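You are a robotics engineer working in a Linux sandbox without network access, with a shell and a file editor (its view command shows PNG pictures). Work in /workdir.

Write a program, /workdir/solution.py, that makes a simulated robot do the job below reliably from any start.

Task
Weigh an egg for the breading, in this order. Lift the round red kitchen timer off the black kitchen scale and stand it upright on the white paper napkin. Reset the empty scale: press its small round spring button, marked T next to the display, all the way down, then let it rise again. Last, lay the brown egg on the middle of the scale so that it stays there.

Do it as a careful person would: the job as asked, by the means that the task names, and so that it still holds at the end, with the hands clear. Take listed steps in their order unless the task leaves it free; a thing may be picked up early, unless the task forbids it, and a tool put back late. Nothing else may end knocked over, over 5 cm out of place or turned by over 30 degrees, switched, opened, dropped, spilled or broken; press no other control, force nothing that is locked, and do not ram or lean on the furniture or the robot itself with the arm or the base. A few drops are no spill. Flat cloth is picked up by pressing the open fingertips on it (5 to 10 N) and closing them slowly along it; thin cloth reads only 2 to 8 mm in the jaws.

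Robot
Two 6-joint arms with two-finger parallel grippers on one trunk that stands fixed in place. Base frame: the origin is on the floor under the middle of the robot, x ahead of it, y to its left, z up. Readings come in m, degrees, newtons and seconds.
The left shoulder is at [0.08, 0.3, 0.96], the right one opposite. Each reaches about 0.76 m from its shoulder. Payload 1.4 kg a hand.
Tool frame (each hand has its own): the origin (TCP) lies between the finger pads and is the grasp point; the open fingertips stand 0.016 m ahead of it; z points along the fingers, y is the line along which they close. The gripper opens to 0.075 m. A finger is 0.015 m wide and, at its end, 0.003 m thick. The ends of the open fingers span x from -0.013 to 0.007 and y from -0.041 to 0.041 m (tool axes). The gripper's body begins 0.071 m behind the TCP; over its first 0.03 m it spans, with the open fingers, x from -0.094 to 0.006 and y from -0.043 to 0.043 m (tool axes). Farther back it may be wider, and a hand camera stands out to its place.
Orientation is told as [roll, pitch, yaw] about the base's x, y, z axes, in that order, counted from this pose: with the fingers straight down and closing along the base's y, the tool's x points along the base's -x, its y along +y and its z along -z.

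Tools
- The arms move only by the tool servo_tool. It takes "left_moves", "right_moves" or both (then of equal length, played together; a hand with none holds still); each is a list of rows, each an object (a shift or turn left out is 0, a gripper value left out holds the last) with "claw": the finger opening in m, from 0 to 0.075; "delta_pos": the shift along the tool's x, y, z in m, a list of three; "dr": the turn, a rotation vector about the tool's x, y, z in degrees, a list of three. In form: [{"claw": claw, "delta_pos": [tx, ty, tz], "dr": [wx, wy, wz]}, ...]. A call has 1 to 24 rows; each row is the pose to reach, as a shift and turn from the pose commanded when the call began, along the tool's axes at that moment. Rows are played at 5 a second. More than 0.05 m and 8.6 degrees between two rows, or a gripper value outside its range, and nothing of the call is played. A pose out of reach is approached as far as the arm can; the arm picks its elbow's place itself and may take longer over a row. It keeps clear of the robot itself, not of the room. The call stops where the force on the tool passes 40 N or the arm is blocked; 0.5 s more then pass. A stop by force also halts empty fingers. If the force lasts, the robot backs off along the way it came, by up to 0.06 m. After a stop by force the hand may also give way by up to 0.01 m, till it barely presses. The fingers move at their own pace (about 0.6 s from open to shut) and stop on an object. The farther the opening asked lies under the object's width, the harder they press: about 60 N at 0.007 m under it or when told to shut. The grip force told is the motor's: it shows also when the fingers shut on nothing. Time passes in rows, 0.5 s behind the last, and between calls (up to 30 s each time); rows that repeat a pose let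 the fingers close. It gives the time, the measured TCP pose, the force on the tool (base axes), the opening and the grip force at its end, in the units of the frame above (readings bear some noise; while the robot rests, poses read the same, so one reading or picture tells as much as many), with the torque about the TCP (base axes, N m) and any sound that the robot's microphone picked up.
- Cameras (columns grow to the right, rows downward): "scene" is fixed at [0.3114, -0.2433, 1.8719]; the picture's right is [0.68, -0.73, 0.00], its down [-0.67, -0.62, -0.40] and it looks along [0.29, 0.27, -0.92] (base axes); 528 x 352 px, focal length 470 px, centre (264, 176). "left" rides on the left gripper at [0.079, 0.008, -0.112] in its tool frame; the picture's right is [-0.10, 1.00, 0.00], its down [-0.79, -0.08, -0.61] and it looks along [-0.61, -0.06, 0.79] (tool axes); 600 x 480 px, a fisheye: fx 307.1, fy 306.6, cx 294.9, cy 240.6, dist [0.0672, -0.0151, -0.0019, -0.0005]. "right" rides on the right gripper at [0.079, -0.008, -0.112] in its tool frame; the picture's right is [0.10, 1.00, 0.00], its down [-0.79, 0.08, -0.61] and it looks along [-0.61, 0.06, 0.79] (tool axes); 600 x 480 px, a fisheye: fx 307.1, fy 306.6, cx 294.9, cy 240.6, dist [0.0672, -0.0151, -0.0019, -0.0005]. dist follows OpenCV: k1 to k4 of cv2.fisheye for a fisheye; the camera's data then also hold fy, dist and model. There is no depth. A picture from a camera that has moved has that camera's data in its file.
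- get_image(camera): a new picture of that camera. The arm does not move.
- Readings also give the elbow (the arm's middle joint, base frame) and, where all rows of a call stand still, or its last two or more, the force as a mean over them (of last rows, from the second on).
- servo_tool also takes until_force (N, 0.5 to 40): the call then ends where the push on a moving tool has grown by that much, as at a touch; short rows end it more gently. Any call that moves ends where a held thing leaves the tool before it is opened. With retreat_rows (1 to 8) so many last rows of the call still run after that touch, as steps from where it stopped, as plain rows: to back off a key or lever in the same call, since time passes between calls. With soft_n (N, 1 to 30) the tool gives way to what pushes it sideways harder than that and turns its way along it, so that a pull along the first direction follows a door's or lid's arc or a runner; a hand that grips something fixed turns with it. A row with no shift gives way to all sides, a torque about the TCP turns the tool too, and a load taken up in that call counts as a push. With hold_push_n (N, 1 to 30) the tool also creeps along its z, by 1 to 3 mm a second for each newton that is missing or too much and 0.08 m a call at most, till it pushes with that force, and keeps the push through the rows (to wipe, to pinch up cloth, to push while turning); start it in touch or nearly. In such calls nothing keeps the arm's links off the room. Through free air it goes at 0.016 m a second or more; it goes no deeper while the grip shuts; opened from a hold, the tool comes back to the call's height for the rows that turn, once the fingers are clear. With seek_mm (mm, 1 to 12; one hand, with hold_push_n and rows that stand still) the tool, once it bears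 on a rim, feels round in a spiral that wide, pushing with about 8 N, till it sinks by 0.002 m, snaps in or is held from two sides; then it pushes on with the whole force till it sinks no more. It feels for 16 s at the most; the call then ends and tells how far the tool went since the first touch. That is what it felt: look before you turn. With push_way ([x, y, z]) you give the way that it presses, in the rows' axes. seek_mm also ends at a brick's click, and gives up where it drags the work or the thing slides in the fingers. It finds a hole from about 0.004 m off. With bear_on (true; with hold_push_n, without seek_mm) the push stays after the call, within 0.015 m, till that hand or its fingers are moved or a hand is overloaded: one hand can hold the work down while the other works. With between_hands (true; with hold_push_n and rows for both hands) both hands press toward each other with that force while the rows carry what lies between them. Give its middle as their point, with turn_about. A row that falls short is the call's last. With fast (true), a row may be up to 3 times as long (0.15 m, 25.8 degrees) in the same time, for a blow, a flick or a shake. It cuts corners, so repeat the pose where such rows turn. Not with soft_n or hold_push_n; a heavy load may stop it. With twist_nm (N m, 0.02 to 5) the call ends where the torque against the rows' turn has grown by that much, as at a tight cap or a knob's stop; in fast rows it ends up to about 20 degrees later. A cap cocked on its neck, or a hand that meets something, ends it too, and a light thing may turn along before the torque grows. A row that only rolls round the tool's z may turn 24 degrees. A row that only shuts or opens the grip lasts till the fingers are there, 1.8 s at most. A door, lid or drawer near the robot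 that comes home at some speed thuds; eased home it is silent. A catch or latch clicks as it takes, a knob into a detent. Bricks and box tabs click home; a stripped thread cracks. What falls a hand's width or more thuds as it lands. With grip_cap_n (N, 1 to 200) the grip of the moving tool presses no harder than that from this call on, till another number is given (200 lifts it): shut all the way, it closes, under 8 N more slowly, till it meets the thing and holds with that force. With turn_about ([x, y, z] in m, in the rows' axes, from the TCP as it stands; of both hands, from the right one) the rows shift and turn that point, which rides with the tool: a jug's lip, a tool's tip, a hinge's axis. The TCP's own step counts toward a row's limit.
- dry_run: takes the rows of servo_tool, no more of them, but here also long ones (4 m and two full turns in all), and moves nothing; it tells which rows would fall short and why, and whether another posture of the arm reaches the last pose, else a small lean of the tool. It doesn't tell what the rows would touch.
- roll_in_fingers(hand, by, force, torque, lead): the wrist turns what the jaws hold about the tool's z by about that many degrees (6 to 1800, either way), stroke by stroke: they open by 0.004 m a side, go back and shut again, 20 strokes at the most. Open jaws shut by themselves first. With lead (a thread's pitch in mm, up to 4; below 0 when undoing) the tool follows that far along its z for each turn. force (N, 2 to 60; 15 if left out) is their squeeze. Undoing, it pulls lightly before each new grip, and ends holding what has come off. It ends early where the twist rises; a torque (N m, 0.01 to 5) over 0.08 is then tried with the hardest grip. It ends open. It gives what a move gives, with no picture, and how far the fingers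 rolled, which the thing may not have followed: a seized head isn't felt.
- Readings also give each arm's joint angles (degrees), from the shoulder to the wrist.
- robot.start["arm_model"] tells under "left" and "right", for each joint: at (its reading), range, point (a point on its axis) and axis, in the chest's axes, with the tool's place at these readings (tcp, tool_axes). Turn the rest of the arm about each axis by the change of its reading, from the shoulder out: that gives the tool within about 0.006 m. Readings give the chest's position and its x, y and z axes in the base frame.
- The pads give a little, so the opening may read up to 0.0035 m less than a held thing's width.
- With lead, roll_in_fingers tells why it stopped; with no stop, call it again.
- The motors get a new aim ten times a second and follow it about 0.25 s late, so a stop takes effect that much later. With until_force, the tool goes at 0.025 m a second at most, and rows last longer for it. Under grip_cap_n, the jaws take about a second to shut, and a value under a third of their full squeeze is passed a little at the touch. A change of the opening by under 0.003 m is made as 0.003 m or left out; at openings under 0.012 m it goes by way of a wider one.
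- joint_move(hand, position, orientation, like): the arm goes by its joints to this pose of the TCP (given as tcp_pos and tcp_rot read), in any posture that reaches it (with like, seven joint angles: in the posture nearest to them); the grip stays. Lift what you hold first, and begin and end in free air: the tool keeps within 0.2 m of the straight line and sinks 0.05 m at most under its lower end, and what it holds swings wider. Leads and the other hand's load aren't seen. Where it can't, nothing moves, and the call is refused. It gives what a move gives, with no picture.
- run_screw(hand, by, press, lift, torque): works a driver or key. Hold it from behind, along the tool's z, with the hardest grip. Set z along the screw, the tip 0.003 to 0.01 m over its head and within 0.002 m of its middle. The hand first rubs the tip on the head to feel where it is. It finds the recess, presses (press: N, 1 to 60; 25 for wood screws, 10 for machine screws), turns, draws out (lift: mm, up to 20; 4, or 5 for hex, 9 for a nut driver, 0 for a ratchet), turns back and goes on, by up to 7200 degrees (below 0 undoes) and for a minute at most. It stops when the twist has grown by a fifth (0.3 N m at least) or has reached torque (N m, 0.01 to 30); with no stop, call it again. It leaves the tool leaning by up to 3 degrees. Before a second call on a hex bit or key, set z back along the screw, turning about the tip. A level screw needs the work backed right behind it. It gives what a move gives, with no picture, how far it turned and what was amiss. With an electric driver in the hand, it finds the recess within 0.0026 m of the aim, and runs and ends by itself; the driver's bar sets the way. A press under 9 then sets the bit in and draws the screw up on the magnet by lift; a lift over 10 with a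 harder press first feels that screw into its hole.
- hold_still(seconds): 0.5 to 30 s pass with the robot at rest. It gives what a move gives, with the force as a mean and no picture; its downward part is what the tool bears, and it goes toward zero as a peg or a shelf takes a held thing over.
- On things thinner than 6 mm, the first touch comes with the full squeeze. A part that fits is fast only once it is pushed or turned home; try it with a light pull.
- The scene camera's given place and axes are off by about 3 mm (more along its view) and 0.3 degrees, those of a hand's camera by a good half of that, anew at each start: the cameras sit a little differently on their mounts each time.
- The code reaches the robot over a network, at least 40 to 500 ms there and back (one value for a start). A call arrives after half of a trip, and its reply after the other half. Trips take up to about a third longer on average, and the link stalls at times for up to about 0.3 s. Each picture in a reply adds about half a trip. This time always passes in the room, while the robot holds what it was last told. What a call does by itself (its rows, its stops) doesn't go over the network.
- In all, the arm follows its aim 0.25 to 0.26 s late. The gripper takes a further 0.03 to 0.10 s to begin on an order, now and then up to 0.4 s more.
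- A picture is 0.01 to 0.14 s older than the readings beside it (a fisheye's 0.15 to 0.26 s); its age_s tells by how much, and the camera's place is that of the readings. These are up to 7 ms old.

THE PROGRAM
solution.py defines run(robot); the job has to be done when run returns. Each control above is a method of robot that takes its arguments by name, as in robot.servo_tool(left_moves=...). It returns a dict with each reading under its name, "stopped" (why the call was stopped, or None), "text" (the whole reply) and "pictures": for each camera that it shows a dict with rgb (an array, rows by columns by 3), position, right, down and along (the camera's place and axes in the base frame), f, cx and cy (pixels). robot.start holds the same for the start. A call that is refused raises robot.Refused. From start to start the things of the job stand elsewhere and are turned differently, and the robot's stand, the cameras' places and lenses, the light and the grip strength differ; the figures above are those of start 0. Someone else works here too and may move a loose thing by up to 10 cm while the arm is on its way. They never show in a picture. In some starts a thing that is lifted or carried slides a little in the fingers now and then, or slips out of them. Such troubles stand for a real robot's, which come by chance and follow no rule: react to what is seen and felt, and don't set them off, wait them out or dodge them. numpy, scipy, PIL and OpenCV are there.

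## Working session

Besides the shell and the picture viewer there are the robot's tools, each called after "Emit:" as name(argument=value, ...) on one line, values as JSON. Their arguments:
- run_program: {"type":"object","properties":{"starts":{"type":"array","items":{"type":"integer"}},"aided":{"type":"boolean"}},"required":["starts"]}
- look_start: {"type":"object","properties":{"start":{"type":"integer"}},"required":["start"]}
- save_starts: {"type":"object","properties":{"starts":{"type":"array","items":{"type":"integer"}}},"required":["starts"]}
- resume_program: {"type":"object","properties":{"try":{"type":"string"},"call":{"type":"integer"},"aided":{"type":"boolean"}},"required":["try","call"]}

Start 0 reads:
time: 0.0
left_tcp_pos: [0.3056, 0.3002, 0.8847]
left_tcp_rot: [-0.4, 0.0, 0.0]
left_force: [-0.6, -0.6, -0.2]
left_ft_torque: [-0.01, 0.01, 0.01]
left_opening: 0.0749
left_gripper_force: 0.0
left_joint angles: [-0.3, 8.0, 0.0, 118.3, 53.7, 89.6, -0.3]
left_elbow: [0.117, 0.3, 1.2211]
right_tcp_pos: [0.3059, -0.3001, 0.8845]
right_tcp_rot: [-0.4, -0.1, 0.5]
right_force: [-0.2, 0.9, -0.5]
right_ft_torque: [-0.01, 0.01, 0.01]
right_opening: 0.0749
right_gripper_force: 0.0
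right_joint angles: [0.3, 7.9, 0.0, 118.4, 53.6, 90.4, -0.3]
right_elbow: [0.1161, -0.3, 1.221]
chest position: [-0.0001, 0.0001, 0.96]
chest axes: [[1.0, 0.0, 0.0], [0.0, 1.0, 0.0], [0.0, 0.0, 1.0]]
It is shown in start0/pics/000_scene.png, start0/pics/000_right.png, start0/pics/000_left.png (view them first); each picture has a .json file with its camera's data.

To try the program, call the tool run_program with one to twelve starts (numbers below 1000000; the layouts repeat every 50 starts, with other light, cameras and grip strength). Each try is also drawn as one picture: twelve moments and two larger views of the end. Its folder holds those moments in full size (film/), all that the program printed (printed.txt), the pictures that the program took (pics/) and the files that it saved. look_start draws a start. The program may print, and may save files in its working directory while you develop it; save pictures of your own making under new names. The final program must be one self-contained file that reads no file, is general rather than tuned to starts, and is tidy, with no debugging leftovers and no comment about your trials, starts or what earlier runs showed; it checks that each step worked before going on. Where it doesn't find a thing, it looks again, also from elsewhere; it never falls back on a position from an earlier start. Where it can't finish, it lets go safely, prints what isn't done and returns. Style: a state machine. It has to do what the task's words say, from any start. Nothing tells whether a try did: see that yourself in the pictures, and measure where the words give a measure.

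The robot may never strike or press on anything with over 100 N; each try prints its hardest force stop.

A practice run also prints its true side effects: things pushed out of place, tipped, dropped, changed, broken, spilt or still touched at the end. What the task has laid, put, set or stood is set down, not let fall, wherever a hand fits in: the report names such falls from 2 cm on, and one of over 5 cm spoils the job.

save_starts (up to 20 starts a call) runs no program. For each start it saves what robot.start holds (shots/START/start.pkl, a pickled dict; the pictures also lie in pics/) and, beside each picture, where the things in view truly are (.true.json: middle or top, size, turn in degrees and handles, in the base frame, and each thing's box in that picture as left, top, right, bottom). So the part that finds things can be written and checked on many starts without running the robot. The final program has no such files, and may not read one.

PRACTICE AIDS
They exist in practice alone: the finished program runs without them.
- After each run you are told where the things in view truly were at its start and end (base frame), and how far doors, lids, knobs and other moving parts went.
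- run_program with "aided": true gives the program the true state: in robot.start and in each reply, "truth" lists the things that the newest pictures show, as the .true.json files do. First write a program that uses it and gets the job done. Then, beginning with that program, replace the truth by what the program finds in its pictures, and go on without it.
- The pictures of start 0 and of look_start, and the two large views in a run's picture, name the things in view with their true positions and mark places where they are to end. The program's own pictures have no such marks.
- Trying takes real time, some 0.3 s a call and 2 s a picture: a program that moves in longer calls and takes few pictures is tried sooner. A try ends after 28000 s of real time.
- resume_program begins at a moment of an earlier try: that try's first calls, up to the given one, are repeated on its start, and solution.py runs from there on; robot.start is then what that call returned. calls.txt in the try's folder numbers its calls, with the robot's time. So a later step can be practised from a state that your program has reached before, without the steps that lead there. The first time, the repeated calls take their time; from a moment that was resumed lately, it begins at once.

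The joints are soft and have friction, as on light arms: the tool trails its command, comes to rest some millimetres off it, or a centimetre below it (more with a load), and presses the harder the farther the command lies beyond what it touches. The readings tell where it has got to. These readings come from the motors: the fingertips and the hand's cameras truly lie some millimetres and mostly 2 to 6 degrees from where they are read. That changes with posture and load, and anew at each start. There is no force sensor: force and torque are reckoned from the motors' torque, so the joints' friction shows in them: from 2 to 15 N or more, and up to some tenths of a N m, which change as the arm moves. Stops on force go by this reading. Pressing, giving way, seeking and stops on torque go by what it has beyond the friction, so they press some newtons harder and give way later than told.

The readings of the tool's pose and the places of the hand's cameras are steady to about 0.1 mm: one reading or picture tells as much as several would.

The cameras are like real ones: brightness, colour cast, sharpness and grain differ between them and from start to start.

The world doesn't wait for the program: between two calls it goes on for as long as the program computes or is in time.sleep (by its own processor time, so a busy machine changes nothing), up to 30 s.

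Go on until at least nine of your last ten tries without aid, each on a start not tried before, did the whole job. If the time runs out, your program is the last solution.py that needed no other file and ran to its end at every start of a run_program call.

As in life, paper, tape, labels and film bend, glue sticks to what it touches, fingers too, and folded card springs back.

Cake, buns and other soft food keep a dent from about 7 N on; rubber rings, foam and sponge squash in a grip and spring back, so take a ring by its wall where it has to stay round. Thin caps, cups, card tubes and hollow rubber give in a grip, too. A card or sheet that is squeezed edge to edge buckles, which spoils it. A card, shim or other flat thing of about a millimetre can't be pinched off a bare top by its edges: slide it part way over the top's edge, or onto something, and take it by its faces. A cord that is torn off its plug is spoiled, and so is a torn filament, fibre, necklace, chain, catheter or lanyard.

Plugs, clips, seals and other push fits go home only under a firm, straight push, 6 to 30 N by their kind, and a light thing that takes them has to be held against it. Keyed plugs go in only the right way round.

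```bash
cd /workdir && ls -laR . | head -50 && cat start0/pics/*.json; nproc; free -g; python3 -c "import cv2, scipy, numpy; print(cv2.__version__, scipy.__version__, numpy.__version__)"; pip list 2>/dev/null
```

```text
.:
total 16
drwxr-xr-x  4 agent agent 4096 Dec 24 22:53 .
drwxr-xr-x 22 root  root  4096 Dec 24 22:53 ..
drwxr-xr-x  2 agent agent 4096 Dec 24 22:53 pics
drwxr-xr-x  3 agent agent 4096 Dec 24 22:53 start0

./pics:
total 8
drwxr-xr-x 2 agent agent 4096 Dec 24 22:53 .
drwxr-xr-x 4 agent agent 4096 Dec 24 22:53 ..

./start0:
total 12
drwxr-xr-x 3 agent agent 4096 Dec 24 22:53 .
drwxr-xr-x 4 agent agent 4096 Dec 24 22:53 ..
drwxr-xr-x 2 agent agent 4096 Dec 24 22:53 pics

./start0/pics:
total 996
drwxr-xr-x 2 agent agent   4096 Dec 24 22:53 .
drwxr-xr-x 3 agent agent   4096 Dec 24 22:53 ..
-rw-r--r-- 1 agent agent    276 Jan  1  1970 000_left.json
-rw-r--r-- 1 agent agent 343396 Jan  1  1970 000_left.png
-rw-r--r-- 1 agent agent    277 Jan  1  1970 000_right.json
-rw-r--r-- 1 agent agent 350903 Jan  1  1970 000_right.png
-rw-r--r-- 1 agent agent    197 Jan  1  1970 000_scene.json
-rw-r--r-- 1 agent agent 299109 Jan  1  1970 000_scene.png
{"position": [0.2266, 0.3086, 0.9967], "right": [0.0983, 0.9951, -0.0057], "down": [0.7865, -0.0742, 0.6131], "along": [0.6097, -0.0648, -0.79], "f": 307.1, "cx": 294.9, "cy": 240.6, "fy": 306.6, "dist": [0.0672, -0.0151, -0.0019, -0.0005], "model": "fisheye", "age_s": 0.258}{"position": [0.2271, -0.308, 0.9968], "right": [-0.1055, 0.9944, -0.0053], "down": [0.7849, 0.0866, 0.6136], "along": [0.6106, 0.0606, -0.7896], "f": 307.1, "cx": 294.9, "cy": 240.6, "fy": 306.6, "dist": [0.0672, -0.0151, -0.0019, -0.0005], "model": "fisheye", "age_s": 0.206}{"position": [0.3114, -0.2433, 1.8719], "right": [0.6793, -0.7339, 0.0], "down":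 [-0.673, -0.6229, -0.3989], "along": [0.2927, 0.2709, -0.917], "f": 470.1, "cx": 264.0, "cy": 176.0, "age_s": 0.093}2
               total        used        free      shared  buff/cache   available
Mem:               3           0           3           0           0           3
Swap:              0           0           0
4.12.0 1.16.1 2.3.5
```

View /workdir/start0/pics/000_scene.png

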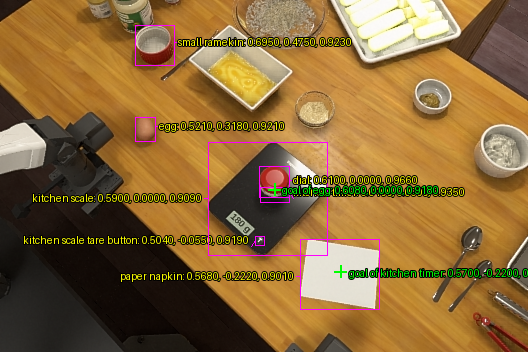

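View /workdir/start0/pics/000_right.png

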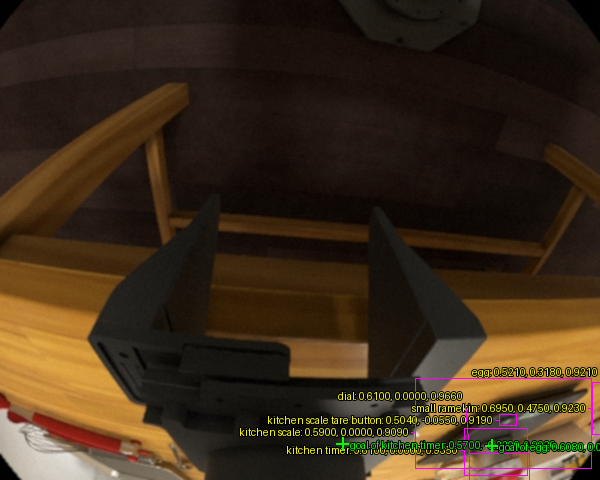

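View /workdir/start0/pics/000_left.png

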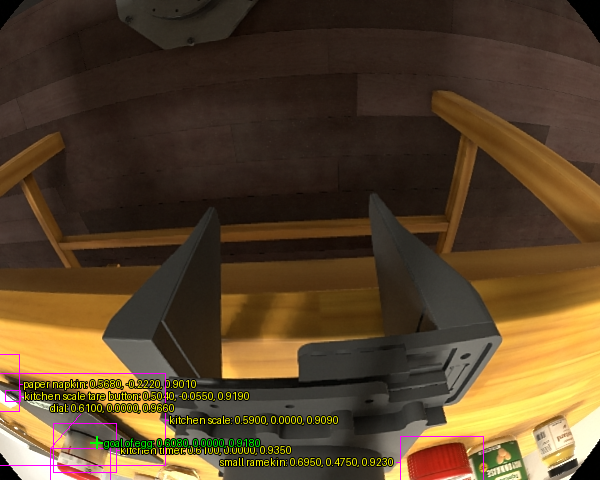

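Emit:
save_starts(starts=[0,1,2,3,4,5,6,7,8,9,10,11,12,13,14,15,16,17,18,19])

```text
shots/0: start.pkl, pics/000_scene.true.json, pics/000_right.true.json, pics/000_left.true.json
shots/1: start.pkl, pics/000_scene.true.json, pics/000_right.true.json, pics/000_left.true.json
shots/2: start.pkl, pics/000_scene.true.json, pics/000_right.true.json, pics/000_left.true.json
shots/3: start.pkl, pics/000_scene.true.json, pics/000_right.true.json, pics/000_left.true.json
shots/4: start.pkl, pics/000_scene.true.json, pics/000_right.true.json, pics/000_left.true.json
shots/5: start.pkl, pics/000_scene.true.json, pics/000_right.true.json, pics/000_left.true.json
shots/6: start.pkl, pics/000_scene.true.json, pics/000_right.true.json, pics/000_left.true.json
shots/7: start.pkl, pics/000_scene.true.json, pics/000_right.true.json, pics/000_left.true.json
shots/8: start.pkl, pics/000_scene.true.json, pics/000_right.true.json, pics/000_left.true.json
shots/9: start.pkl, pics/000_scene.true.json, pics/000_right.true.json, pics/000_left.true.json
shots/10: start.pkl, pics/000_scene.true.json, pics/000_right.true.json, pics/000_left.true.json
shots/11: start.pkl, pics/000_scene.true.json, pics/000_right.true.json, pics/000_left.true.json
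shots/12: start.pkl, pics/000_scene.true.json, pics/000_right.true.json, pics/000_left.true.json
shots/13: start.pkl, pics/000_scene.true.json, pics/000_right.true.json, pics/000_left.true.json
shots/14: start.pkl, pics/000_scene.true.json, pics/000_right.true.json, pics/000_left.true.json
shots/15: start.pkl, pics/000_scene.true.json, pics/000_right.true.json, pics/000_left.true.json
shots/16: start.pkl, pics/000_scene.true.json, pics/000_right.true.json, pics/000_left.true.json
shots/17: start.pkl, pics/000_scene.true.json, pics/000_right.true.json, pics/000_left.true.json
shots/18: start.pkl, pics/000_scene.true.json, pics/000_right.true.json, pics/000_left.true.json
shots/19: start.pkl, pics/000_scene.true.json, pics/000_right.true.json, pics/000_left.true.json
```

Emit:
look_start(start=1)

```text
time: 0.0
left_tcp_pos: [0.3068, 0.3, 0.8843]
left_tcp_rot: [-0.5, -0.3, 0.1]
left_force: [0.3, 0.9, 0.2]
left_ft_torque: [-0.03, -0.01, -0.02]
left_opening: 0.0749
left_gripper_force: 0.1
left_joint angles: [-0.3, 7.9, 0.0, 118.3, 53.4, 89.5, -0.3]
left_elbow: [0.116, 0.3001, 1.221]
right_tcp_pos: [0.3064, -0.3006, 0.8843]
right_tcp_rot: [-0.5, -0.3, 0.4]
right_force: [-1.1, 0.6, -0.2]
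right_ft_torque: [-0.04, 0.0, 0.01]
right_opening: 0.0749
right_gripper_force: 0.0
right_joint angles: [0.2, 7.9, 0.0, 118.4, 53.4, 90.5, -0.2]
right_elbow: [0.1159, -0.3001, 1.2219]
chest position: [-0.0, -0.0, 0.9599]
chest axes: [[1.0, 0.0, 0.0], [0.0, 1.0, 0.0], [0.0, 0.0, 1.0]]
pictures: runs/002_start1/pics/000_scene.png, runs/002_start1/pics/000_right.png, runs/002_start1/pics/000_left.png
```

```bash
cd /workdir && ls shots/0 shots/0/pics && cat shots/0/pics/000_scene.true.json && python3 -c "
import pickle
d=pickle.load(open('shots/0/start.pkl','rb'))
for k,v in d.items():
    if k=='pictures':
        for c,p in v.items(): print(c,{a:(b if a!='rgb' else b.shape) for a,b in p.items()})
    else: print(k,v)
"
python3 -c "
from PIL import Image
for g in range(0,20,4):
    W=Image.new('RGB',(1056*1,704))
    for i in range(4):
        W.paste(Image.open(f'shots/{g+i}/pics/000_scene.png'),((i%2)*528,(i//2)*352))
    W=W.resize((1584,1056),Image.LANCZOS)
    W.save(f'pics/m{g}.png')
"
```

```text
shots/0:
pics
start.pkl

shots/0/pics:
000_left.json
000_left.png
000_left.true.json
000_right.json
000_right.png
000_right.true.json
000_scene.json
000_scene.png
000_scene.true.json
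{"time_s": 0.0, "things": [{"name": "kitchen timer", "centre": [0.61, 0.0, 0.935], "size": [0.062, 0.062, 0.034], "yaw": -90.0, "tilt": 0, "foot_top_z": [0.918, 0.952], "box": [260, 187, 289, 202]}, {"name": "paper napkin", "centre": [0.568, -0.222, 0.901], "corners": [[0.661, -0.25, 0.9], [0.58, -0.124, 0.9], [0.479, -0.19, 0.9], [0.56, -0.316, 0.9]], "top_z": 0.901, "own_corners": [[0.479, -0.19, 0.9], [0.56, -0.316, 0.9], [0.56, -0.316, 0.901], [0.479, -0.19, 0.901]], "lies_open": 0.54, "box": [300, 239, 379, 309]}, {"name": "kitchen scale tare button", "centre": [0.504, -0.055, 0.919], "handles": [[0.504, -0.055, 0.921]], "moves": "slides", "axis": [0.0, 0.0, -1.0], "now": -0.0, "shut_open": [0.0, 0.002], "box": [255, 236, 264, 245]}, {"name": "egg", "centre": [0.521, 0.318, 0.921], "size": [0.056, 0.043, 0.042], "yaw": 60.0, "tilt": 0, "foot_top_z": [0.9, 0.942], "box": [135, 117, 155, 141]}, {"name": "kitchen scale pan", "top": [0.608, 0.0, 0.918], "size": [0.146, 0.14], "yaw": -90.0}, {"name": "kitchen scale", "centre": [0.59, 0.0, 0.909], "size": [0.17, 0.22, 0.018], "yaw": -90.0, "tilt": 0, "foot_top_z": [0.9, 0.918], "box": [208, 142, 327, 255]}, {"name": "small ramekin", "centre": [0.695, 0.475, 0.923], "size": [0.09, 0.088, 0.046], "yaw": -90.0, "tilt": 0, "foot_top_z": [0.9, 0.946], "box": [135, 25, 174, 65]}, {"name": "dial", "centre": [0.61, 0.0, 0.966], "moves": "turns", "axis": [0.0, 0.0, -1.0], "pivot": [0.61, 0.0, 0.957], "now": 0.0, "shut_open": [0.0, 355.0], "box": [259, 166, 289, 197]}]}stopped None
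text time: 0.0
left_tcp_pos: [0.3056, 0.3002, 0.8847]
left_tcp_rot: [-0.4, 0.0, 0.0]
left_force: [-0.6, -0.6, -0.2]
left_ft_torque: [-0.01, 0.01, 0.01]
left_opening: 0.0749
left_gripper_force: 0.0
left_joint angles: [-0.3, 8.0, 0.0, 118.3, 53.7, 89.6, -0.3]
left_elbow: [0.117, 0.3, 1.2211]
right_tcp_pos: [0.3059, -0.3001, 0.8845]
right_tcp_rot: [-0.4, -0.1, 0.5]
right_force: [-0.2, 0.9, -0.5]
right_ft_torque: [-0.01, 0.01, 0.01]
right_opening: 0.0749
right_gripper_force: 0.0
right_joint angles: [0.3, 7.9, 0.0, 118.4, 53.6, 90.4, -0.3]
right_elbow: [0.1161, -0.3, 1.221]
chest position: [-0.0001, 0.0001, 0.96]
chest axes: [[1.0, 0.0, 0.0], [0.0, 1.0, 0.0], [0.0, 0.0, 1.0]]
time 0.0
left_tcp_pos [0.3056, 0.3002, 0.8847]
left_tcp_rot [-0.4, 0.0, 0.0]
left_force [-0.6, -0.6, -0.2]
left_ft_torque [-0.01, 0.01, 0.01]
left_opening 0.0749
left_gripper_force 0.0
left_joint angles [-0.3, 8.0, 0.0, 118.3, 53.7, 89.6, -0.3]
left_elbow [0.117, 0.3, 1.2211]
right_tcp_pos [0.3059, -0.3001, 0.8845]
right_tcp_rot [-0.4, -0.1, 0.5]
right_force [-0.2, 0.9, -0.5]
right_ft_torque [-0.01, 0.01, 0.01]
right_opening 0.0749
right_gripper_force 0.0
right_joint angles [0.3, 7.9, 0.0, 118.4, 53.6, 90.4, -0.3]
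right_elbow [0.1161, -0.3, 1.221]
chest position [-0.0001, 0.0001, 0.96]
chest axes [[1.0, 0.0, 0.0], [0.0, 1.0, 0.0], [0.0, 0.0, 1.0]]
scene {'position': array([ 0.3114, -0.2433,  1.8719]), 'right': array([ 0.6793, -0.7339,  0.    ]), 'down': array([-0.673 , -0.6229, -0.3989]), 'along': array([ 0.2927,  0.2709, -0.917 ]), 'f': 470.1, 'cx': 264.0, 'cy': 176.0, 'age_s': 0.093, 'rgb': (352, 528, 3)}
right {'position': array([ 0.2271, -0.308 ,  0.9968]), 'right': array([-0.1055,  0.9944, -0.0053]), 'down': array([0.7849, 0.0866, 0.6136]), 'along': array([ 0.6106,  0.0606, -0.7896]), 'f': 307.1, 'cx': 294.9, 'cy': 240.6, 'fy': 306.6, 'dist': array([ 0.0672, -0.0151, -0.0019, -0.0005]), 'model': 'fisheye', 'age_s': 0.206, 'rgb': (480, 600, 3)}
left {'position': array([0.2266, 0.3086, 0.9967]), 'right': array([ 0.0983,  0.9951, -0.0057]), 'down': array([ 0.7865, -0.0742,  0.6131]), 'along': array([ 0.6097, -0.0648, -0.79  ]), 'f': 307.1, 'cx': 294.9, 'cy': 240.6, 'fy': 306.6, 'dist': array([ 0.0672, -0.0151, -0.0019, -0.0005]), 'model': 'fisheye', 'age_s': 0.258, 'rgb': (480, 600, 3)}
arm_model {'left': {'at': [-0.27, 7.96, 0.0, 118.31, 53.73, 89.62, -0.26], 'range': [[-148.0, 173.0], [-88.0, 118.0], [0.0, 0.0], [2.0, 175.0], [-88.0, 88.0], [2.0, 178.0], [-118.0, 118.0]], 'point': [[0.06, 0.3, -0.0409], [0.08, 0.3001, 0.0], [0.08, 0.3001, 0.0], [0.1166, 0.3002, 0.2615], [0.3496, 0.3013, 0.1649], [0.3891, 0.3016, 0.0909], [0.3496, 0.3011, 0.0556]], 'axis': [[0.0, 0.0, -1.0], [-0.0047, 1.0, 0.0], [0.0, 0.0, 0.0], [-0.0047, 1.0, 0.0], [-0.0047, 1.0, 0.0], [1.0, 0.0047, -0.0002], [0.0001, 0.0067, 1.0]], 'slides': [False, False, False, False, False, False, False], 'tcp': [0.3056, 0.3003, -0.0754], 'tool_axes': [[-1.0, -0.0003, 0.0001], [-0.0003, 1.0, -0.0067], [-0.0001, -0.0067, -1.0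]]}, 'right': {'at': [0.27, 7.91, 0.0, 118.38, 53.6, 90.36, -0.26], 'range': [[-148.0, 173.0], [-88.0, 118.0], [0.0, 0.0], [2.0, 175.0], [-88.0, 88.0], [2.0, 178.0], [-118.0, 118.0]], 'point': [[0.06, -0.3, -0.0409], [0.08, -0.2999, 0.0], [0.08, -0.2999, 0.0], [0.1163, -0.2997, 0.2615], [0.3493, -0.2986, 0.1648], [0.389, -0.2984, 0.0909], [0.3495, -0.2989, 0.0555]], 'axis': [[0.0, 0.0, 1.0], [-0.0047, 1.0, 0.0], [0.0, 0.0, 0.0], [-0.0047, 1.0, 0.0], [-0.0047, 1.0, 0.0], [-1.0, -0.0047, -0.0018], [0.0019, -0.0063, -1.0]], 'slides': [False, False, False, False, False, False, False], 'tcp': [0.3058, -0.3001, -0.0756], 'tool_axes': [[-1.0, -0.0093, -0.0018], [-0.0093, 0.9999, -0.0063], [0.0019, -0.0063, -1.0]]}}
```

View /workdir/pics/m0.png

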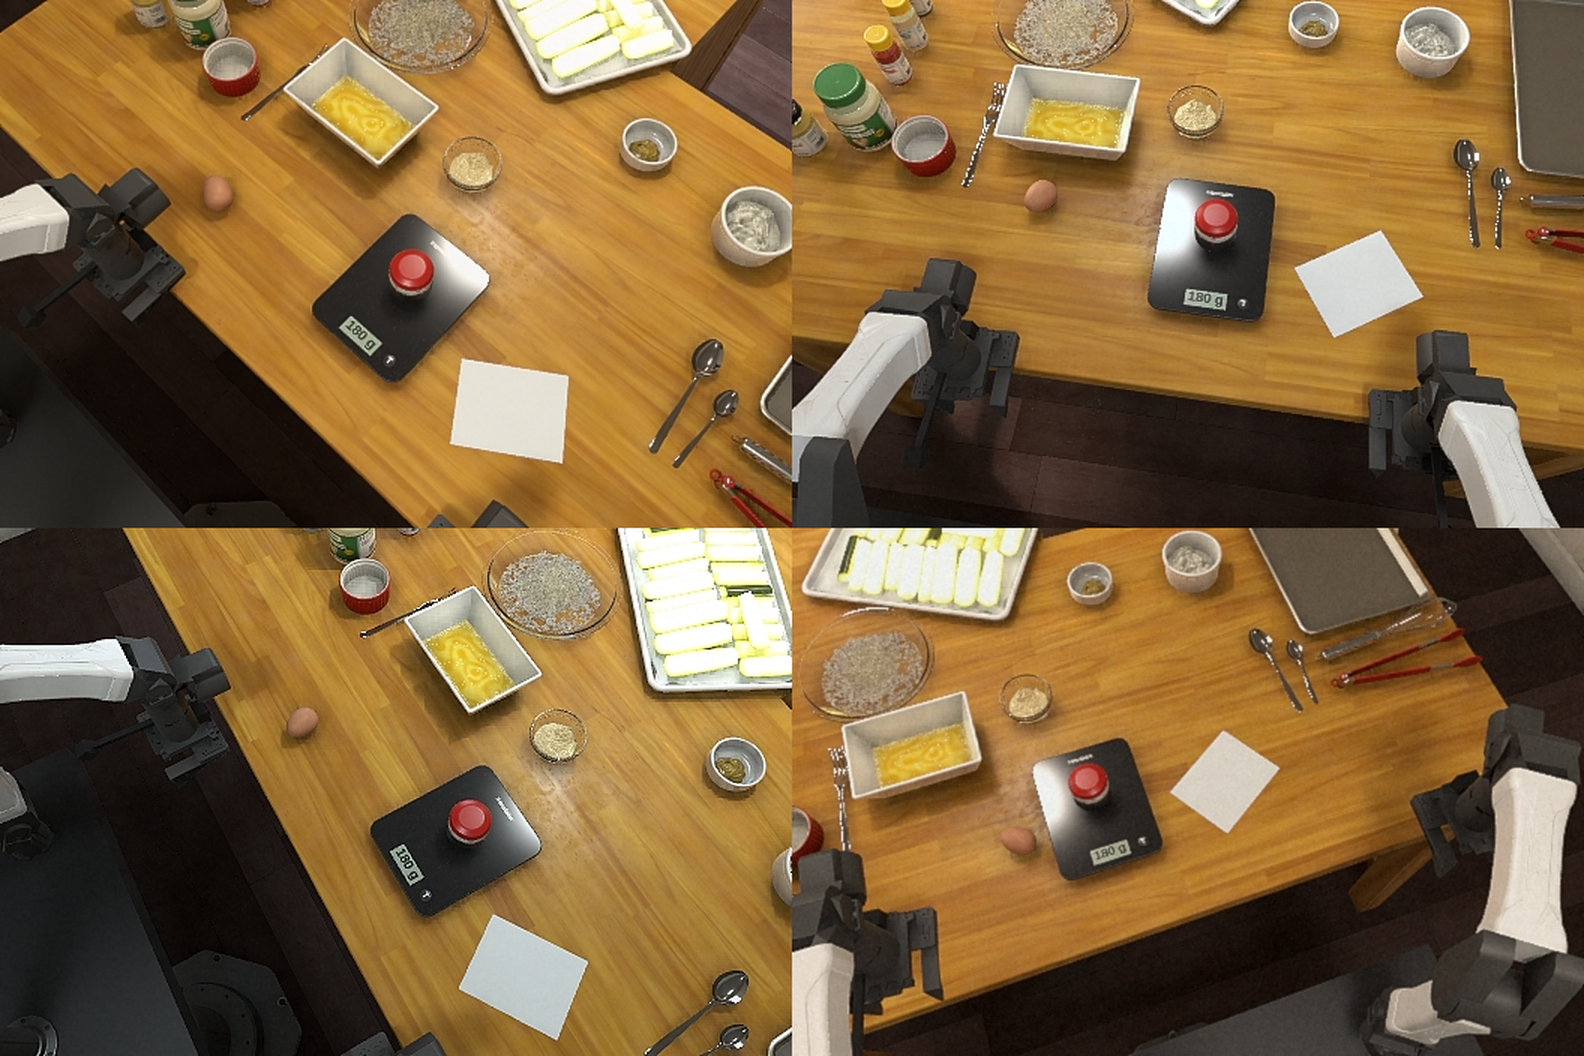

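View /workdir/pics/m4.png

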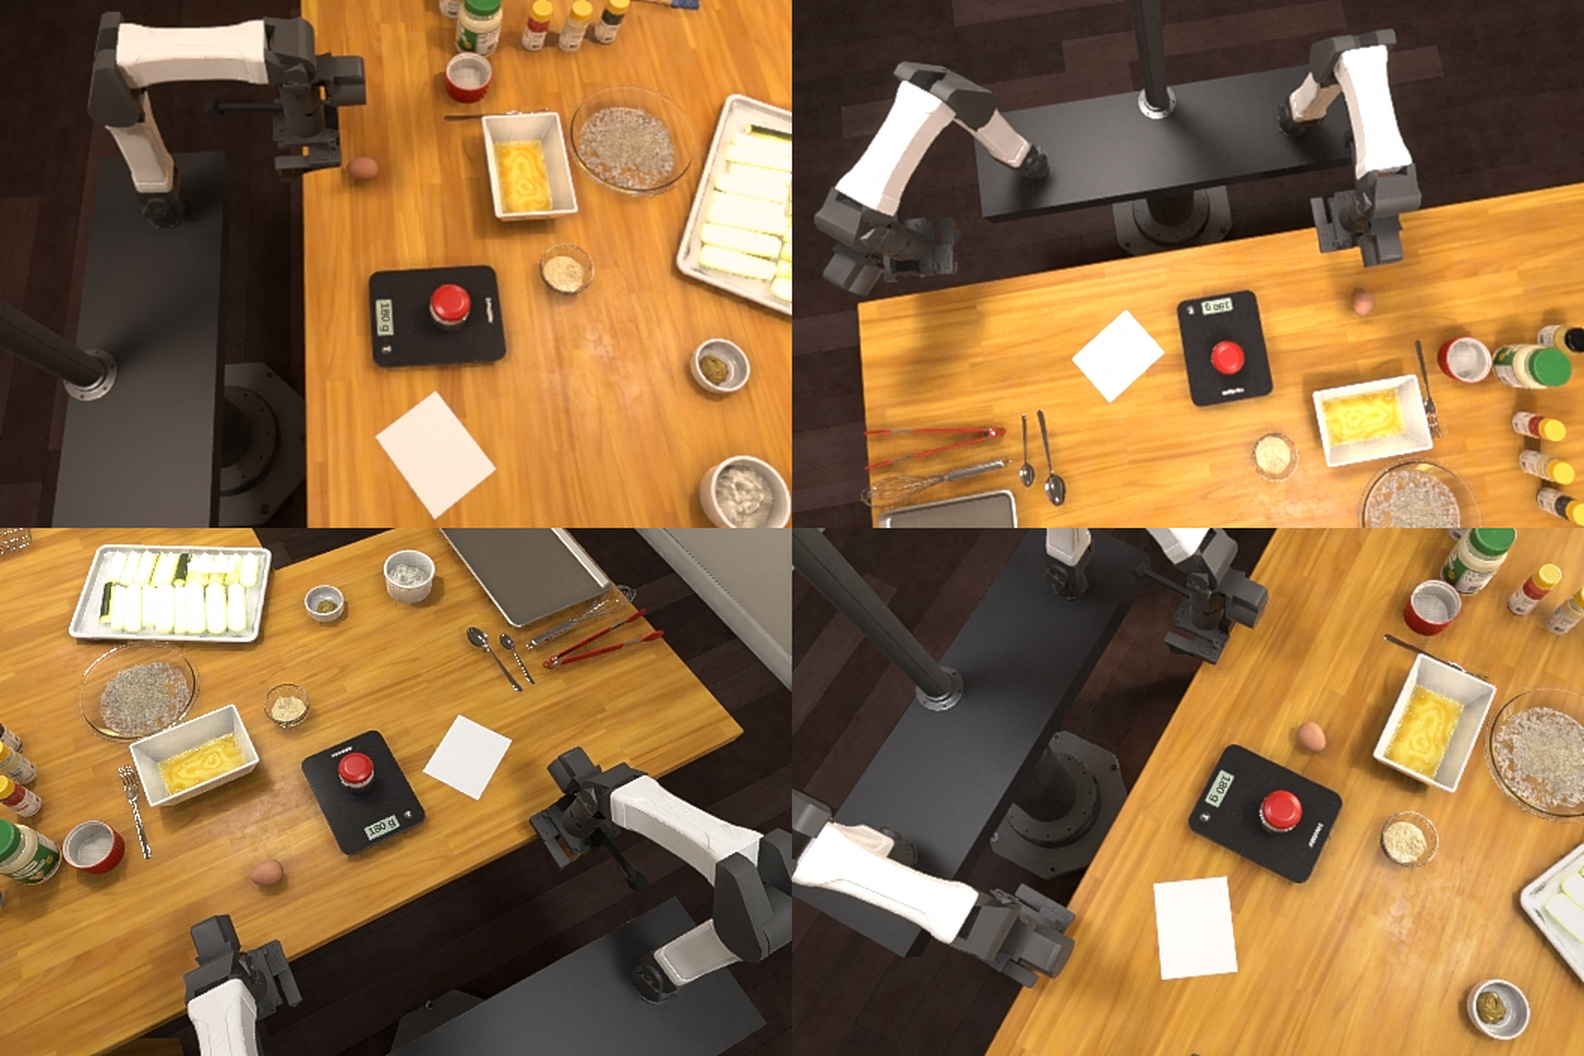

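```bash
cd /workdir && python3 -c "
import json,pickle
for s in range(20):
    T=json.load(open(f'shots/{s}/pics/000_scene.true.json'))['things']
    c=json.load(open(f'shots/{s}/pics/000_scene.json'))
    d=pickle.load(open(f'shots/{s}/start.pkl','rb'))
    print(s,'cam',c['position'],c['f'],'chest',d['chest position'], d['left_tcp_pos'])
    for t in T:
        print('    ',t['name'],t.get('centre',t.get('top')),t.get('size'),t.get('yaw'),t.get('corners',''))
"
```

```text
0 cam [0.3114, -0.2433, 1.8719] 470.1 chest [-0.0001, 0.0001, 0.96] [0.3056, 0.3002, 0.8847]
     kitchen timer [0.61, 0.0, 0.935] [0.062, 0.062, 0.034] -90.0 
     paper napkin [0.568, -0.222, 0.901] None None [[0.661, -0.25, 0.9], [0.58, -0.124, 0.9], [0.479, -0.19, 0.9], [0.56, -0.316, 0.9]]
     kitchen scale tare button [0.504, -0.055, 0.919] None None 
     egg [0.521, 0.318, 0.921] [0.056, 0.043, 0.042] 60.0 
     kitchen scale pan [0.608, 0.0, 0.918] [0.146, 0.14] -90.0 
     kitchen scale [0.59, 0.0, 0.909] [0.17, 0.22, 0.018] -90.0 
     small ramekin [0.695, 0.475, 0.923] [0.09, 0.088, 0.046] -90.0 
     dial [0.61, 0.0, 0.966] None None 
1 cam [0.15, -0.0248, 1.8448] 457.4 chest [-0.0, -0.0, 0.9599] [0.3068, 0.3, 0.8843]
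     kitchen timer [0.61, 0.0, 0.935] [0.062, 0.062, 0.034] -90.0 
     paper napkin [0.568, -0.222, 0.901] None None [[0.661, -0.25, 0.9], [0.58, -0.124, 0.9], [0.479, -0.19, 0.9], [0.56, -0.316, 0.9]]
     kitchen scale tare button [0.504, -0.055, 0.919] None None 
     egg [0.634, 0.274, 0.921] [0.056, 0.043, 0.042] 153.0 
     kitchen scale pan [0.608, 0.0, 0.918] [0.146, 0.14] -90.0 
     kitchen scale [0.59, 0.0, 0.909] [0.17, 0.22, 0.018] -90.0 
     small ramekin [0.695, 0.475, 0.923] [0.09, 0.088, 0.046] -90.0 
     dial [0.61, 0.0, 0.966] None None 
2 cam [0.4074, -0.2766, 1.8782] 440.7 chest [-0.0001, -0.0, 0.96] [0.3068, 0.2999, 0.8855]
     kitchen timer [0.66, -0.05, 0.935] [0.062, 0.062, 0.034] -90.0 
     paper napkin [0.618, -0.272, 0.901] None None [[0.711, -0.3, 0.9], [0.63, -0.174, 0.9], [0.529, -0.24, 0.9], [0.61, -0.366, 0.9]]
     kitchen scale tare button [0.554, -0.105, 0.919] None None 
     egg [0.525, 0.24, 0.921] [0.056, 0.043, 0.042] -162.0 
     kitchen scale pan [0.658, -0.05, 0.918] [0.146, 0.14] -90.0 
     kitchen scale [0.64, -0.05, 0.909] [0.17, 0.22, 0.018] -90.0 
     dial [0.66, -0.05, 0.966] None None 
3 cam [0.106, -0.0062, 1.8915] 429.8 chest [0.0, -0.0002, 0.9599] [0.306, 0.2999, 1.0338]
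     kitchen timer [0.56, 0.0, 0.935] [0.062, 0.062, 0.034] -90.0 
     paper napkin [0.518, -0.222, 0.901] None None [[0.611, -0.25, 0.9], [0.53, -0.124, 0.9], [0.429, -0.19, 0.9], [0.51, -0.316, 0.9]]
     kitchen scale tare button [0.454, -0.055, 0.919] None None 
     egg [0.521, 0.133, 0.921] [0.056, 0.043, 0.042] 55.0 
     kitchen scale pan [0.558, 0.0, 0.918] [0.146, 0.14] -90.0 
     dial [0.56, 0.0, 0.966] None None 
     kitchen scale [0.54, 0.0, 0.909] [0.17, 0.22, 0.018] -90.0 
     small ramekin [0.645, 0.475, 0.923] [0.09, 0.088, 0.046] -90.0 
     rectangular dish [0.722, 0.253, 0.934] [0.205, 0.14, 0.068] -90.0 
     fork [0.69, 0.395, 0.911] [0.195, 0.025, 0.022] -4.0 
     tongs [0.639, -0.612, 0.915] [0.269, 0.045, 0.03] -92.0 
4 cam [0.4404, -0.2902, 1.9464] 433.3 chest [-0.0001, -0.0002, 0.9599] [0.3061, 0.3004, 1.032]
     kitchen timer [0.56, 0.05, 0.935] [0.062, 0.062, 0.034] -90.0 
     paper napkin [0.518, -0.172, 0.901] None None [[0.611, -0.2, 0.9], [0.53, -0.074, 0.9], [0.429, -0.14, 0.9], [0.51, -0.266, 0.9]]
     kitchen scale tare button [0.454, -0.005, 0.919] None None 
     egg [0.43, 0.337, 0.921] [0.056, 0.043, 0.042] 176.0 
     kitchen scale pan [0.558, 0.05, 0.918] [0.146, 0.14] -90.0 
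     dial [0.56, 0.05, 0.966] None None 
     kitchen scale [0.54, 0.05, 0.909] [0.17, 0.22, 0.018] -90.0 
     small ramekin [0.645, 0.525, 0.923] [0.09, 0.088, 0.046] -90.0 
     rectangular dish [0.722, 0.303, 0.934] [0.205, 0.14, 0.068] -90.0 
     tongs [0.639, -0.562, 0.915] [0.269, 0.045, 0.03] -92.0 
     fork [0.69, 0.445, 0.911] [0.195, 0.025, 0.022] -4.0 
5 cam [0.5255, -0.0232, 1.9933] 343.9 chest [0.0001, 0.0001, 0.9602] [0.3087, 0.3005, 1.0331]
     kitchen timer [0.56, 0.05, 0.935] [0.062, 0.062, 0.034] -90.0 
     paper napkin [0.518, -0.172, 0.901] None None [[0.611, -0.2, 0.9], [0.53, -0.074, 0.9], [0.429, -0.14, 0.9], [0.51, -0.266, 0.9]]
     kitchen scale tare button [0.454, -0.005, 0.919] None None 
     egg [0.499, 0.35, 0.921] [0.056, 0.043, 0.042] -33.0 
     kitchen scale pan [0.558, 0.05, 0.918] [0.146, 0.14] -90.0 
     dial [0.56, 0.05, 0.966] None None 
     kitchen scale [0.54, 0.05, 0.909] [0.17, 0.22, 0.018] -90.0 
     small ramekin [0.645, 0.525, 0.923] [0.09, 0.088, 0.046] -90.0 
     rectangular dish [0.722, 0.303, 0.934] [0.205, 0.14, 0.068] -90.0 
     tongs [0.639, -0.562, 0.915] [0.269, 0.045, 0.03] -92.0 
     fork [0.69, 0.445, 0.911] [0.195, 0.025, 0.022] -4.0 
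6 cam [0.1826, 0.1354, 1.847] 362.8 chest [-0.0001, -0.0001, 0.9601] [0.3027, 0.3006, 0.8909]
     kitchen timer [0.61, 0.0, 0.935] [0.062, 0.062, 0.034] -90.0 
     paper napkin [0.568, -0.222, 0.901] None None [[0.661, -0.25, 0.9], [0.58, -0.124, 0.9], [0.479, -0.19, 0.9], [0.56, -0.316, 0.9]]
     kitchen scale tare button [0.504, -0.055, 0.919] None None 
     egg [0.517, 0.218, 0.921] [0.056, 0.043, 0.042] 90.0 
     kitchen scale pan [0.608, 0.0, 0.918] [0.146, 0.14] -90.0 
     kitchen scale [0.59, 0.0, 0.909] [0.17, 0.22, 0.018] -90.0 
     small ramekin [0.695, 0.475, 0.923] [0.09, 0.088, 0.046] -90.0 
     dial [0.61, 0.0, 0.966] None None 
7 cam [0.573, -0.2038, 1.8868] 398.0 chest [-0.0002, 0.0001, 0.9598] [0.3064, 0.2998, 0.885]
     kitchen timer [0.61, 0.05, 0.935] [0.062, 0.062, 0.034] -90.0 
     paper napkin [0.568, -0.172, 0.901] None None [[0.661, -0.2, 0.9], [0.58, -0.074, 0.9], [0.479, -0.14, 0.9], [0.56, -0.266, 0.9]]
     kitchen scale tare button [0.504, -0.005, 0.919] None None 
     egg [0.604, 0.202, 0.921] [0.056, 0.043, 0.042] -32.0 
     kitchen scale pan [0.608, 0.05, 0.918] [0.146, 0.14] -90.0 
     kitchen scale [0.59, 0.05, 0.909] [0.17, 0.22, 0.018] -90.0 
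     dial [0.61, 0.05, 0.966] None None 
     teaspoon [0.725, -0.38, 0.907] [0.14, 0.029, 0.014] -2.0 
8 cam [0.4738, -0.2899, 1.8846] 393.8 chest [0.0, 0.0001, 0.96] [0.3066, 0.2984, 0.8848]
     kitchen timer [0.61, 0.05, 0.935] [0.062, 0.062, 0.034] -90.0 
     paper napkin [0.568, -0.172, 0.901] None None [[0.661, -0.2, 0.9], [0.58, -0.074, 0.9], [0.479, -0.14, 0.9], [0.56, -0.266, 0.9]]
     kitchen scale tare button [0.504, -0.005, 0.919] None None 
     egg [0.621, 0.35, 0.921] [0.056, 0.043, 0.042] -138.0 
     kitchen scale pan [0.608, 0.05, 0.918] [0.146, 0.14] -90.0 
     kitchen scale [0.59, 0.05, 0.909] [0.17, 0.22, 0.018] -90.0 
     dial [0.61, 0.05, 0.966] None None 
     small ramekin [0.695, 0.525, 0.923] [0.09, 0.088, 0.046] -90.0 
9 cam [0.5755, -0.0042, 2.0053] 406.7 chest [-0.0002, -0.0001, 0.9599] [0.3105, 0.3001, 1.0325]
     kitchen timer [0.56, 0.1, 0.935] [0.062, 0.062, 0.034] -90.0 
     paper napkin [0.518, -0.122, 0.901] None None [[0.611, -0.15, 0.9], [0.53, -0.024, 0.9], [0.429, -0.09, 0.9], [0.51, -0.216, 0.9]]
     kitchen scale tare button [0.454, 0.045, 0.919] None None 
     egg [0.507, 0.39, 0.921] [0.056, 0.043, 0.042] 20.0 
     kitchen scale pan [0.558, 0.1, 0.918] [0.146, 0.14] -90.0 
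     dial [0.56, 0.1, 0.966] None None 
     kitchen scale [0.54, 0.1, 0.909] [0.17, 0.22, 0.018] -90.0 
     tongs [0.639, -0.512, 0.915] [0.269, 0.045, 0.03] -92.0 
     rectangular dish [0.722, 0.353, 0.934] [0.205, 0.14, 0.068] -90.0 
     small ramekin [0.645, 0.575, 0.923] [0.09, 0.088, 0.046] -90.0 
10 cam [0.4318, -0.2804, 1.8722] 426.7 chest [-0.0001, -0.0001, 0.96] [0.305, 0.2994, 0.8878]
     kitchen timer [0.61, 0.0, 0.935] [0.062, 0.062, 0.034] -90.0 
     paper napkin [0.568, -0.222, 0.901] None None [[0.661, -0.25, 0.9], [0.58, -0.124, 0.9], [0.479, -0.19, 0.9], [0.56, -0.316, 0.9]]
     kitchen scale tare button [0.504, -0.055, 0.919] None None 
     egg [0.504, 0.295, 0.921] [0.056, 0.043, 0.042] 48.0 
     kitchen scale pan [0.608, 0.0, 0.918] [0.146, 0.14] -90.0 
     kitchen scale [0.59, 0.0, 0.909] [0.17, 0.22, 0.018] -90.0 
     small ramekin [0.695, 0.475, 0.923] [0.09, 0.088, 0.046] -90.0 
     dial [0.61, 0.0, 0.966] None None 
11 cam [0.2223, -0.08, 1.9292] 468.7 chest [-0.0, 0.0001, 0.9599] [0.3064, 0.2992, 1.0331]
     kitchen timer [0.56, 0.05, 0.935] [0.062, 0.062, 0.034] -90.0 
     paper napkin [0.518, -0.172, 0.901] None None [[0.611, -0.2, 0.9], [0.53, -0.074, 0.9], [0.429, -0.14, 0.9], [0.51, -0.266, 0.9]]
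     kitchen scale tare button [0.454, -0.005, 0.919] None None 
     egg [0.459, 0.243, 0.921] [0.056, 0.043, 0.042] 82.0 
     kitchen scale pan [0.558, 0.05, 0.918] [0.146, 0.14] -90.0 
     dial [0.56, 0.05, 0.966] None None 
     kitchen scale [0.54, 0.05, 0.909] [0.17, 0.22, 0.018] -90.0 
     small ramekin [0.645, 0.525, 0.923] [0.09, 0.088, 0.046] -90.0 
     rectangular dish [0.722, 0.303, 0.934] [0.205, 0.14, 0.068] -90.0 
     tongs [0.639, -0.562, 0.915] [0.269, 0.045, 0.03] -92.0 
     fork [0.69, 0.445, 0.911] [0.195, 0.025, 0.022] -4.0 
12 cam [0.5095, 0.0492, 1.911] 292.0 chest [0.0, -0.0, 0.96] [0.3069, 0.3001, 0.8847]
     kitchen timer [0.61, 0.0, 0.935] [0.062, 0.062, 0.034] -90.0 
     paper napkin [0.568, -0.222, 0.901] None None [[0.661, -0.25, 0.9], [0.58, -0.124, 0.9], [0.479, -0.19, 0.9], [0.56, -0.316, 0.9]]
     kitchen scale tare button [0.504, -0.055, 0.919] None None 
     egg [0.439, 0.26, 0.921] [0.056, 0.043, 0.042] -94.0 
     kitchen scale pan [0.608, 0.0, 0.918] [0.146, 0.14] -90.0 
     kitchen scale [0.59, 0.0, 0.909] [0.17, 0.22, 0.018] -90.0 
     small ramekin [0.695, 0.475, 0.923] [0.09, 0.088, 0.046] -90.0 
     dial [0.61, 0.0, 0.966] None None 
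13 cam [0.5373, 0.0636, 1.9864] 343.2 chest [0.0001, -0.0001, 0.9603] [0.2997, 0.2462, 1.0337]
     kitchen timer [0.56, 0.1, 0.935] [0.062, 0.062, 0.034] -90.0 
     paper napkin [0.518, -0.122, 0.901] None None [[0.611, -0.15, 0.9], [0.53, -0.024, 0.9], [0.429, -0.09, 0.9], [0.51, -0.216, 0.9]]
     kitchen scale tare button [0.454, 0.045, 0.919] None None 
     egg [0.496, 0.35, 0.921] [0.056, 0.043, 0.042] 138.0 
     kitchen scale pan [0.558, 0.1, 0.918] [0.146, 0.14] -90.0 
     dial [0.56, 0.1, 0.966] None None 
     kitchen scale [0.54, 0.1, 0.909] [0.17, 0.22, 0.018] -90.0 
     tongs [0.639, -0.512, 0.915] [0.269, 0.045, 0.03] -92.0 
     rectangular dish [0.722, 0.353, 0.934] [0.205, 0.14, 0.068] -90.0 
14 cam [0.4796, -0.2576, 1.8758] 424.1 chest [0.0, 0.0001, 0.96] [0.3025, 0.2982, 0.8908]
     kitchen timer [0.61, 0.0, 0.935] [0.062, 0.062, 0.034] -90.0 
     paper napkin [0.568, -0.222, 0.901] None None [[0.661, -0.25, 0.9], [0.58, -0.124, 0.9], [0.479, -0.19, 0.9], [0.56, -0.316, 0.9]]
     kitchen scale tare button [0.504, -0.055, 0.919] None None 
     egg [0.617, 0.232, 0.921] [0.056, 0.043, 0.042] 0.0 
     kitchen scale pan [0.608, 0.0, 0.918] [0.146, 0.14] -90.0 
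     kitchen scale [0.59, 0.0, 0.909] [0.17, 0.22, 0.018] -90.0 
     small ramekin [0.695, 0.475, 0.923] [0.09, 0.088, 0.046] -90.0 
     dial [0.61, 0.0, 0.966] None None 
15 cam [0.4538, 0.0834, 1.9728] 317.1 chest [-0.0, -0.0, 0.96] [0.3067, 0.2992, 1.0327]
     kitchen timer [0.56, 0.05, 0.935] [0.062, 0.062, 0.034] -90.0 
     paper napkin [0.518, -0.172, 0.901] None None [[0.611, -0.2, 0.9], [0.53, -0.074, 0.9], [0.429, -0.14, 0.9], [0.51, -0.266, 0.9]]
     kitchen scale tare button [0.454, -0.005, 0.919] None None 
     egg [0.58, 0.315, 0.921] [0.056, 0.043, 0.042] -119.0 
     kitchen scale pan [0.558, 0.05, 0.918] [0.146, 0.14] -90.0 
     dial [0.56, 0.05, 0.966] None None 
     kitchen scale [0.54, 0.05, 0.909] [0.17, 0.22, 0.018] -90.0 
     small ramekin [0.645, 0.525, 0.923] [0.09, 0.088, 0.046] -90.0 
     rectangular dish [0.722, 0.303, 0.934] [0.205, 0.14, 0.068] -90.0 
     tongs [0.639, -0.562, 0.915] [0.269, 0.045, 0.03] -92.0 
     fork [0.69, 0.445, 0.911] [0.195, 0.025, 0.022] -4.0 
16 cam [0.1518, 0.056, 1.9398] 373.0 chest [-0.0, -0.0, 0.96] [0.2927, 0.3758, 1.0337]
     kitchen timer [0.56, 0.05, 0.935] [0.062, 0.062, 0.034] -90.0 
     paper napkin [0.518, -0.172, 0.901] None None [[0.611, -0.2, 0.9], [0.53, -0.074, 0.9], [0.429, -0.14, 0.9], [0.51, -0.266, 0.9]]
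     kitchen scale tare button [0.454, -0.005, 0.919] None None 
     egg [0.497, 0.192, 0.921] [0.056, 0.043, 0.042] 62.0 
     kitchen scale pan [0.558, 0.05, 0.918] [0.146, 0.14] -90.0 
     small ramekin [0.645, 0.525, 0.923] [0.09, 0.088, 0.046] -90.0 
     kitchen scale [0.54, 0.05, 0.909] [0.17, 0.22, 0.018] -90.0 
     dial [0.56, 0.05, 0.966] None None 
     tongs [0.639, -0.562, 0.915] [0.269, 0.045, 0.03] -92.0 
     fork [0.69, 0.445, 0.911] [0.195, 0.025, 0.022] -4.0 
     rectangular dish [0.722, 0.303, 0.934] [0.205, 0.14, 0.068] -90.0 
17 cam [0.5249, 0.034, 1.9911] 323.8 chest [0.0001, -0.0001, 0.96] [0.305, 0.2972, 1.0338]
     kitchen timer [0.56, 0.1, 0.935] [0.062, 0.062, 0.034] -90.0 
     paper napkin [0.518, -0.122, 0.901] None None [[0.611, -0.15, 0.9], [0.53, -0.024, 0.9], [0.429, -0.09, 0.9], [0.51, -0.216, 0.9]]
     kitchen scale tare button [0.454, 0.045, 0.919] None None 
     egg [0.575, 0.358, 0.921] [0.056, 0.043, 0.042] 170.0 
     kitchen scale pan [0.558, 0.1, 0.918] [0.146, 0.14] -90.0 
     dial [0.56, 0.1, 0.966] None None 
     kitchen scale [0.54, 0.1, 0.909] [0.17, 0.22, 0.018] -90.0 
     tongs [0.639, -0.512, 0.915] [0.269, 0.045, 0.03] -92.0 
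     rectangular dish [0.722, 0.353, 0.934] [0.205, 0.14, 0.068] -90.0 
18 cam [0.5238, -0.1703, 1.9303] 413.1 chest [-0.0001, 0.0001, 0.96] [0.306, 0.3024, 1.0327]
     kitchen timer [0.56, 0.1, 0.935] [0.062, 0.062, 0.034] -90.0 
     paper napkin [0.518, -0.122, 0.901] None None [[0.611, -0.15, 0.9], [0.53, -0.024, 0.9], [0.429, -0.09, 0.9], [0.51, -0.216, 0.9]]
     kitchen scale tare button [0.454, 0.045, 0.919] None None 
     egg [0.39, 0.205, 0.921] [0.056, 0.043, 0.042] -90.0 
     kitchen scale pan [0.558, 0.1, 0.918] [0.146, 0.14] -90.0 
     dial [0.56, 0.1, 0.966] None None 
     kitchen scale [0.54, 0.1, 0.909] [0.17, 0.22, 0.018] -90.0 
     tongs [0.639, -0.512, 0.915] [0.269, 0.045, 0.03] -92.0 
     rectangular dish [0.722, 0.353, 0.934] [0.205, 0.14, 0.068] -90.0 
19 cam [0.5603, -0.1211, 1.9449] 350.0 chest [0.0, 0.0002, 0.9599] [0.3058, 0.3022, 1.0326]
     kitchen timer [0.56, 0.05, 0.935] [0.062, 0.062, 0.034] -90.0 
     paper napkin [0.518, -0.172, 0.901] None None [[0.611, -0.2, 0.9], [0.53, -0.074, 0.9], [0.429, -0.14, 0.9], [0.51, -0.266, 0.9]]
     kitchen scale tare button [0.454, -0.005, 0.919] None None 
     egg [0.44, 0.261, 0.921] [0.056, 0.043, 0.042] 81.0 
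     kitchen scale pan [0.558, 0.05, 0.918] [0.146, 0.14] -90.0 
     dial [0.56, 0.05, 0.966] None None 
     kitchen scale [0.54, 0.05, 0.909] [0.17, 0.22, 0.018] -90.0 
     small ramekin [0.645, 0.525, 0.923] [0.09, 0.088, 0.046] -90.0 
     rectangular dish [0.722, 0.303, 0.934] [0.205, 0.14, 0.068] -90.0 
     tongs [0.639, -0.562, 0.915] [0.269, 0.045, 0.03] -92.0 
     fork [0.69, 0.445, 0.911] [0.195, 0.025, 0.022] -4.0 
```

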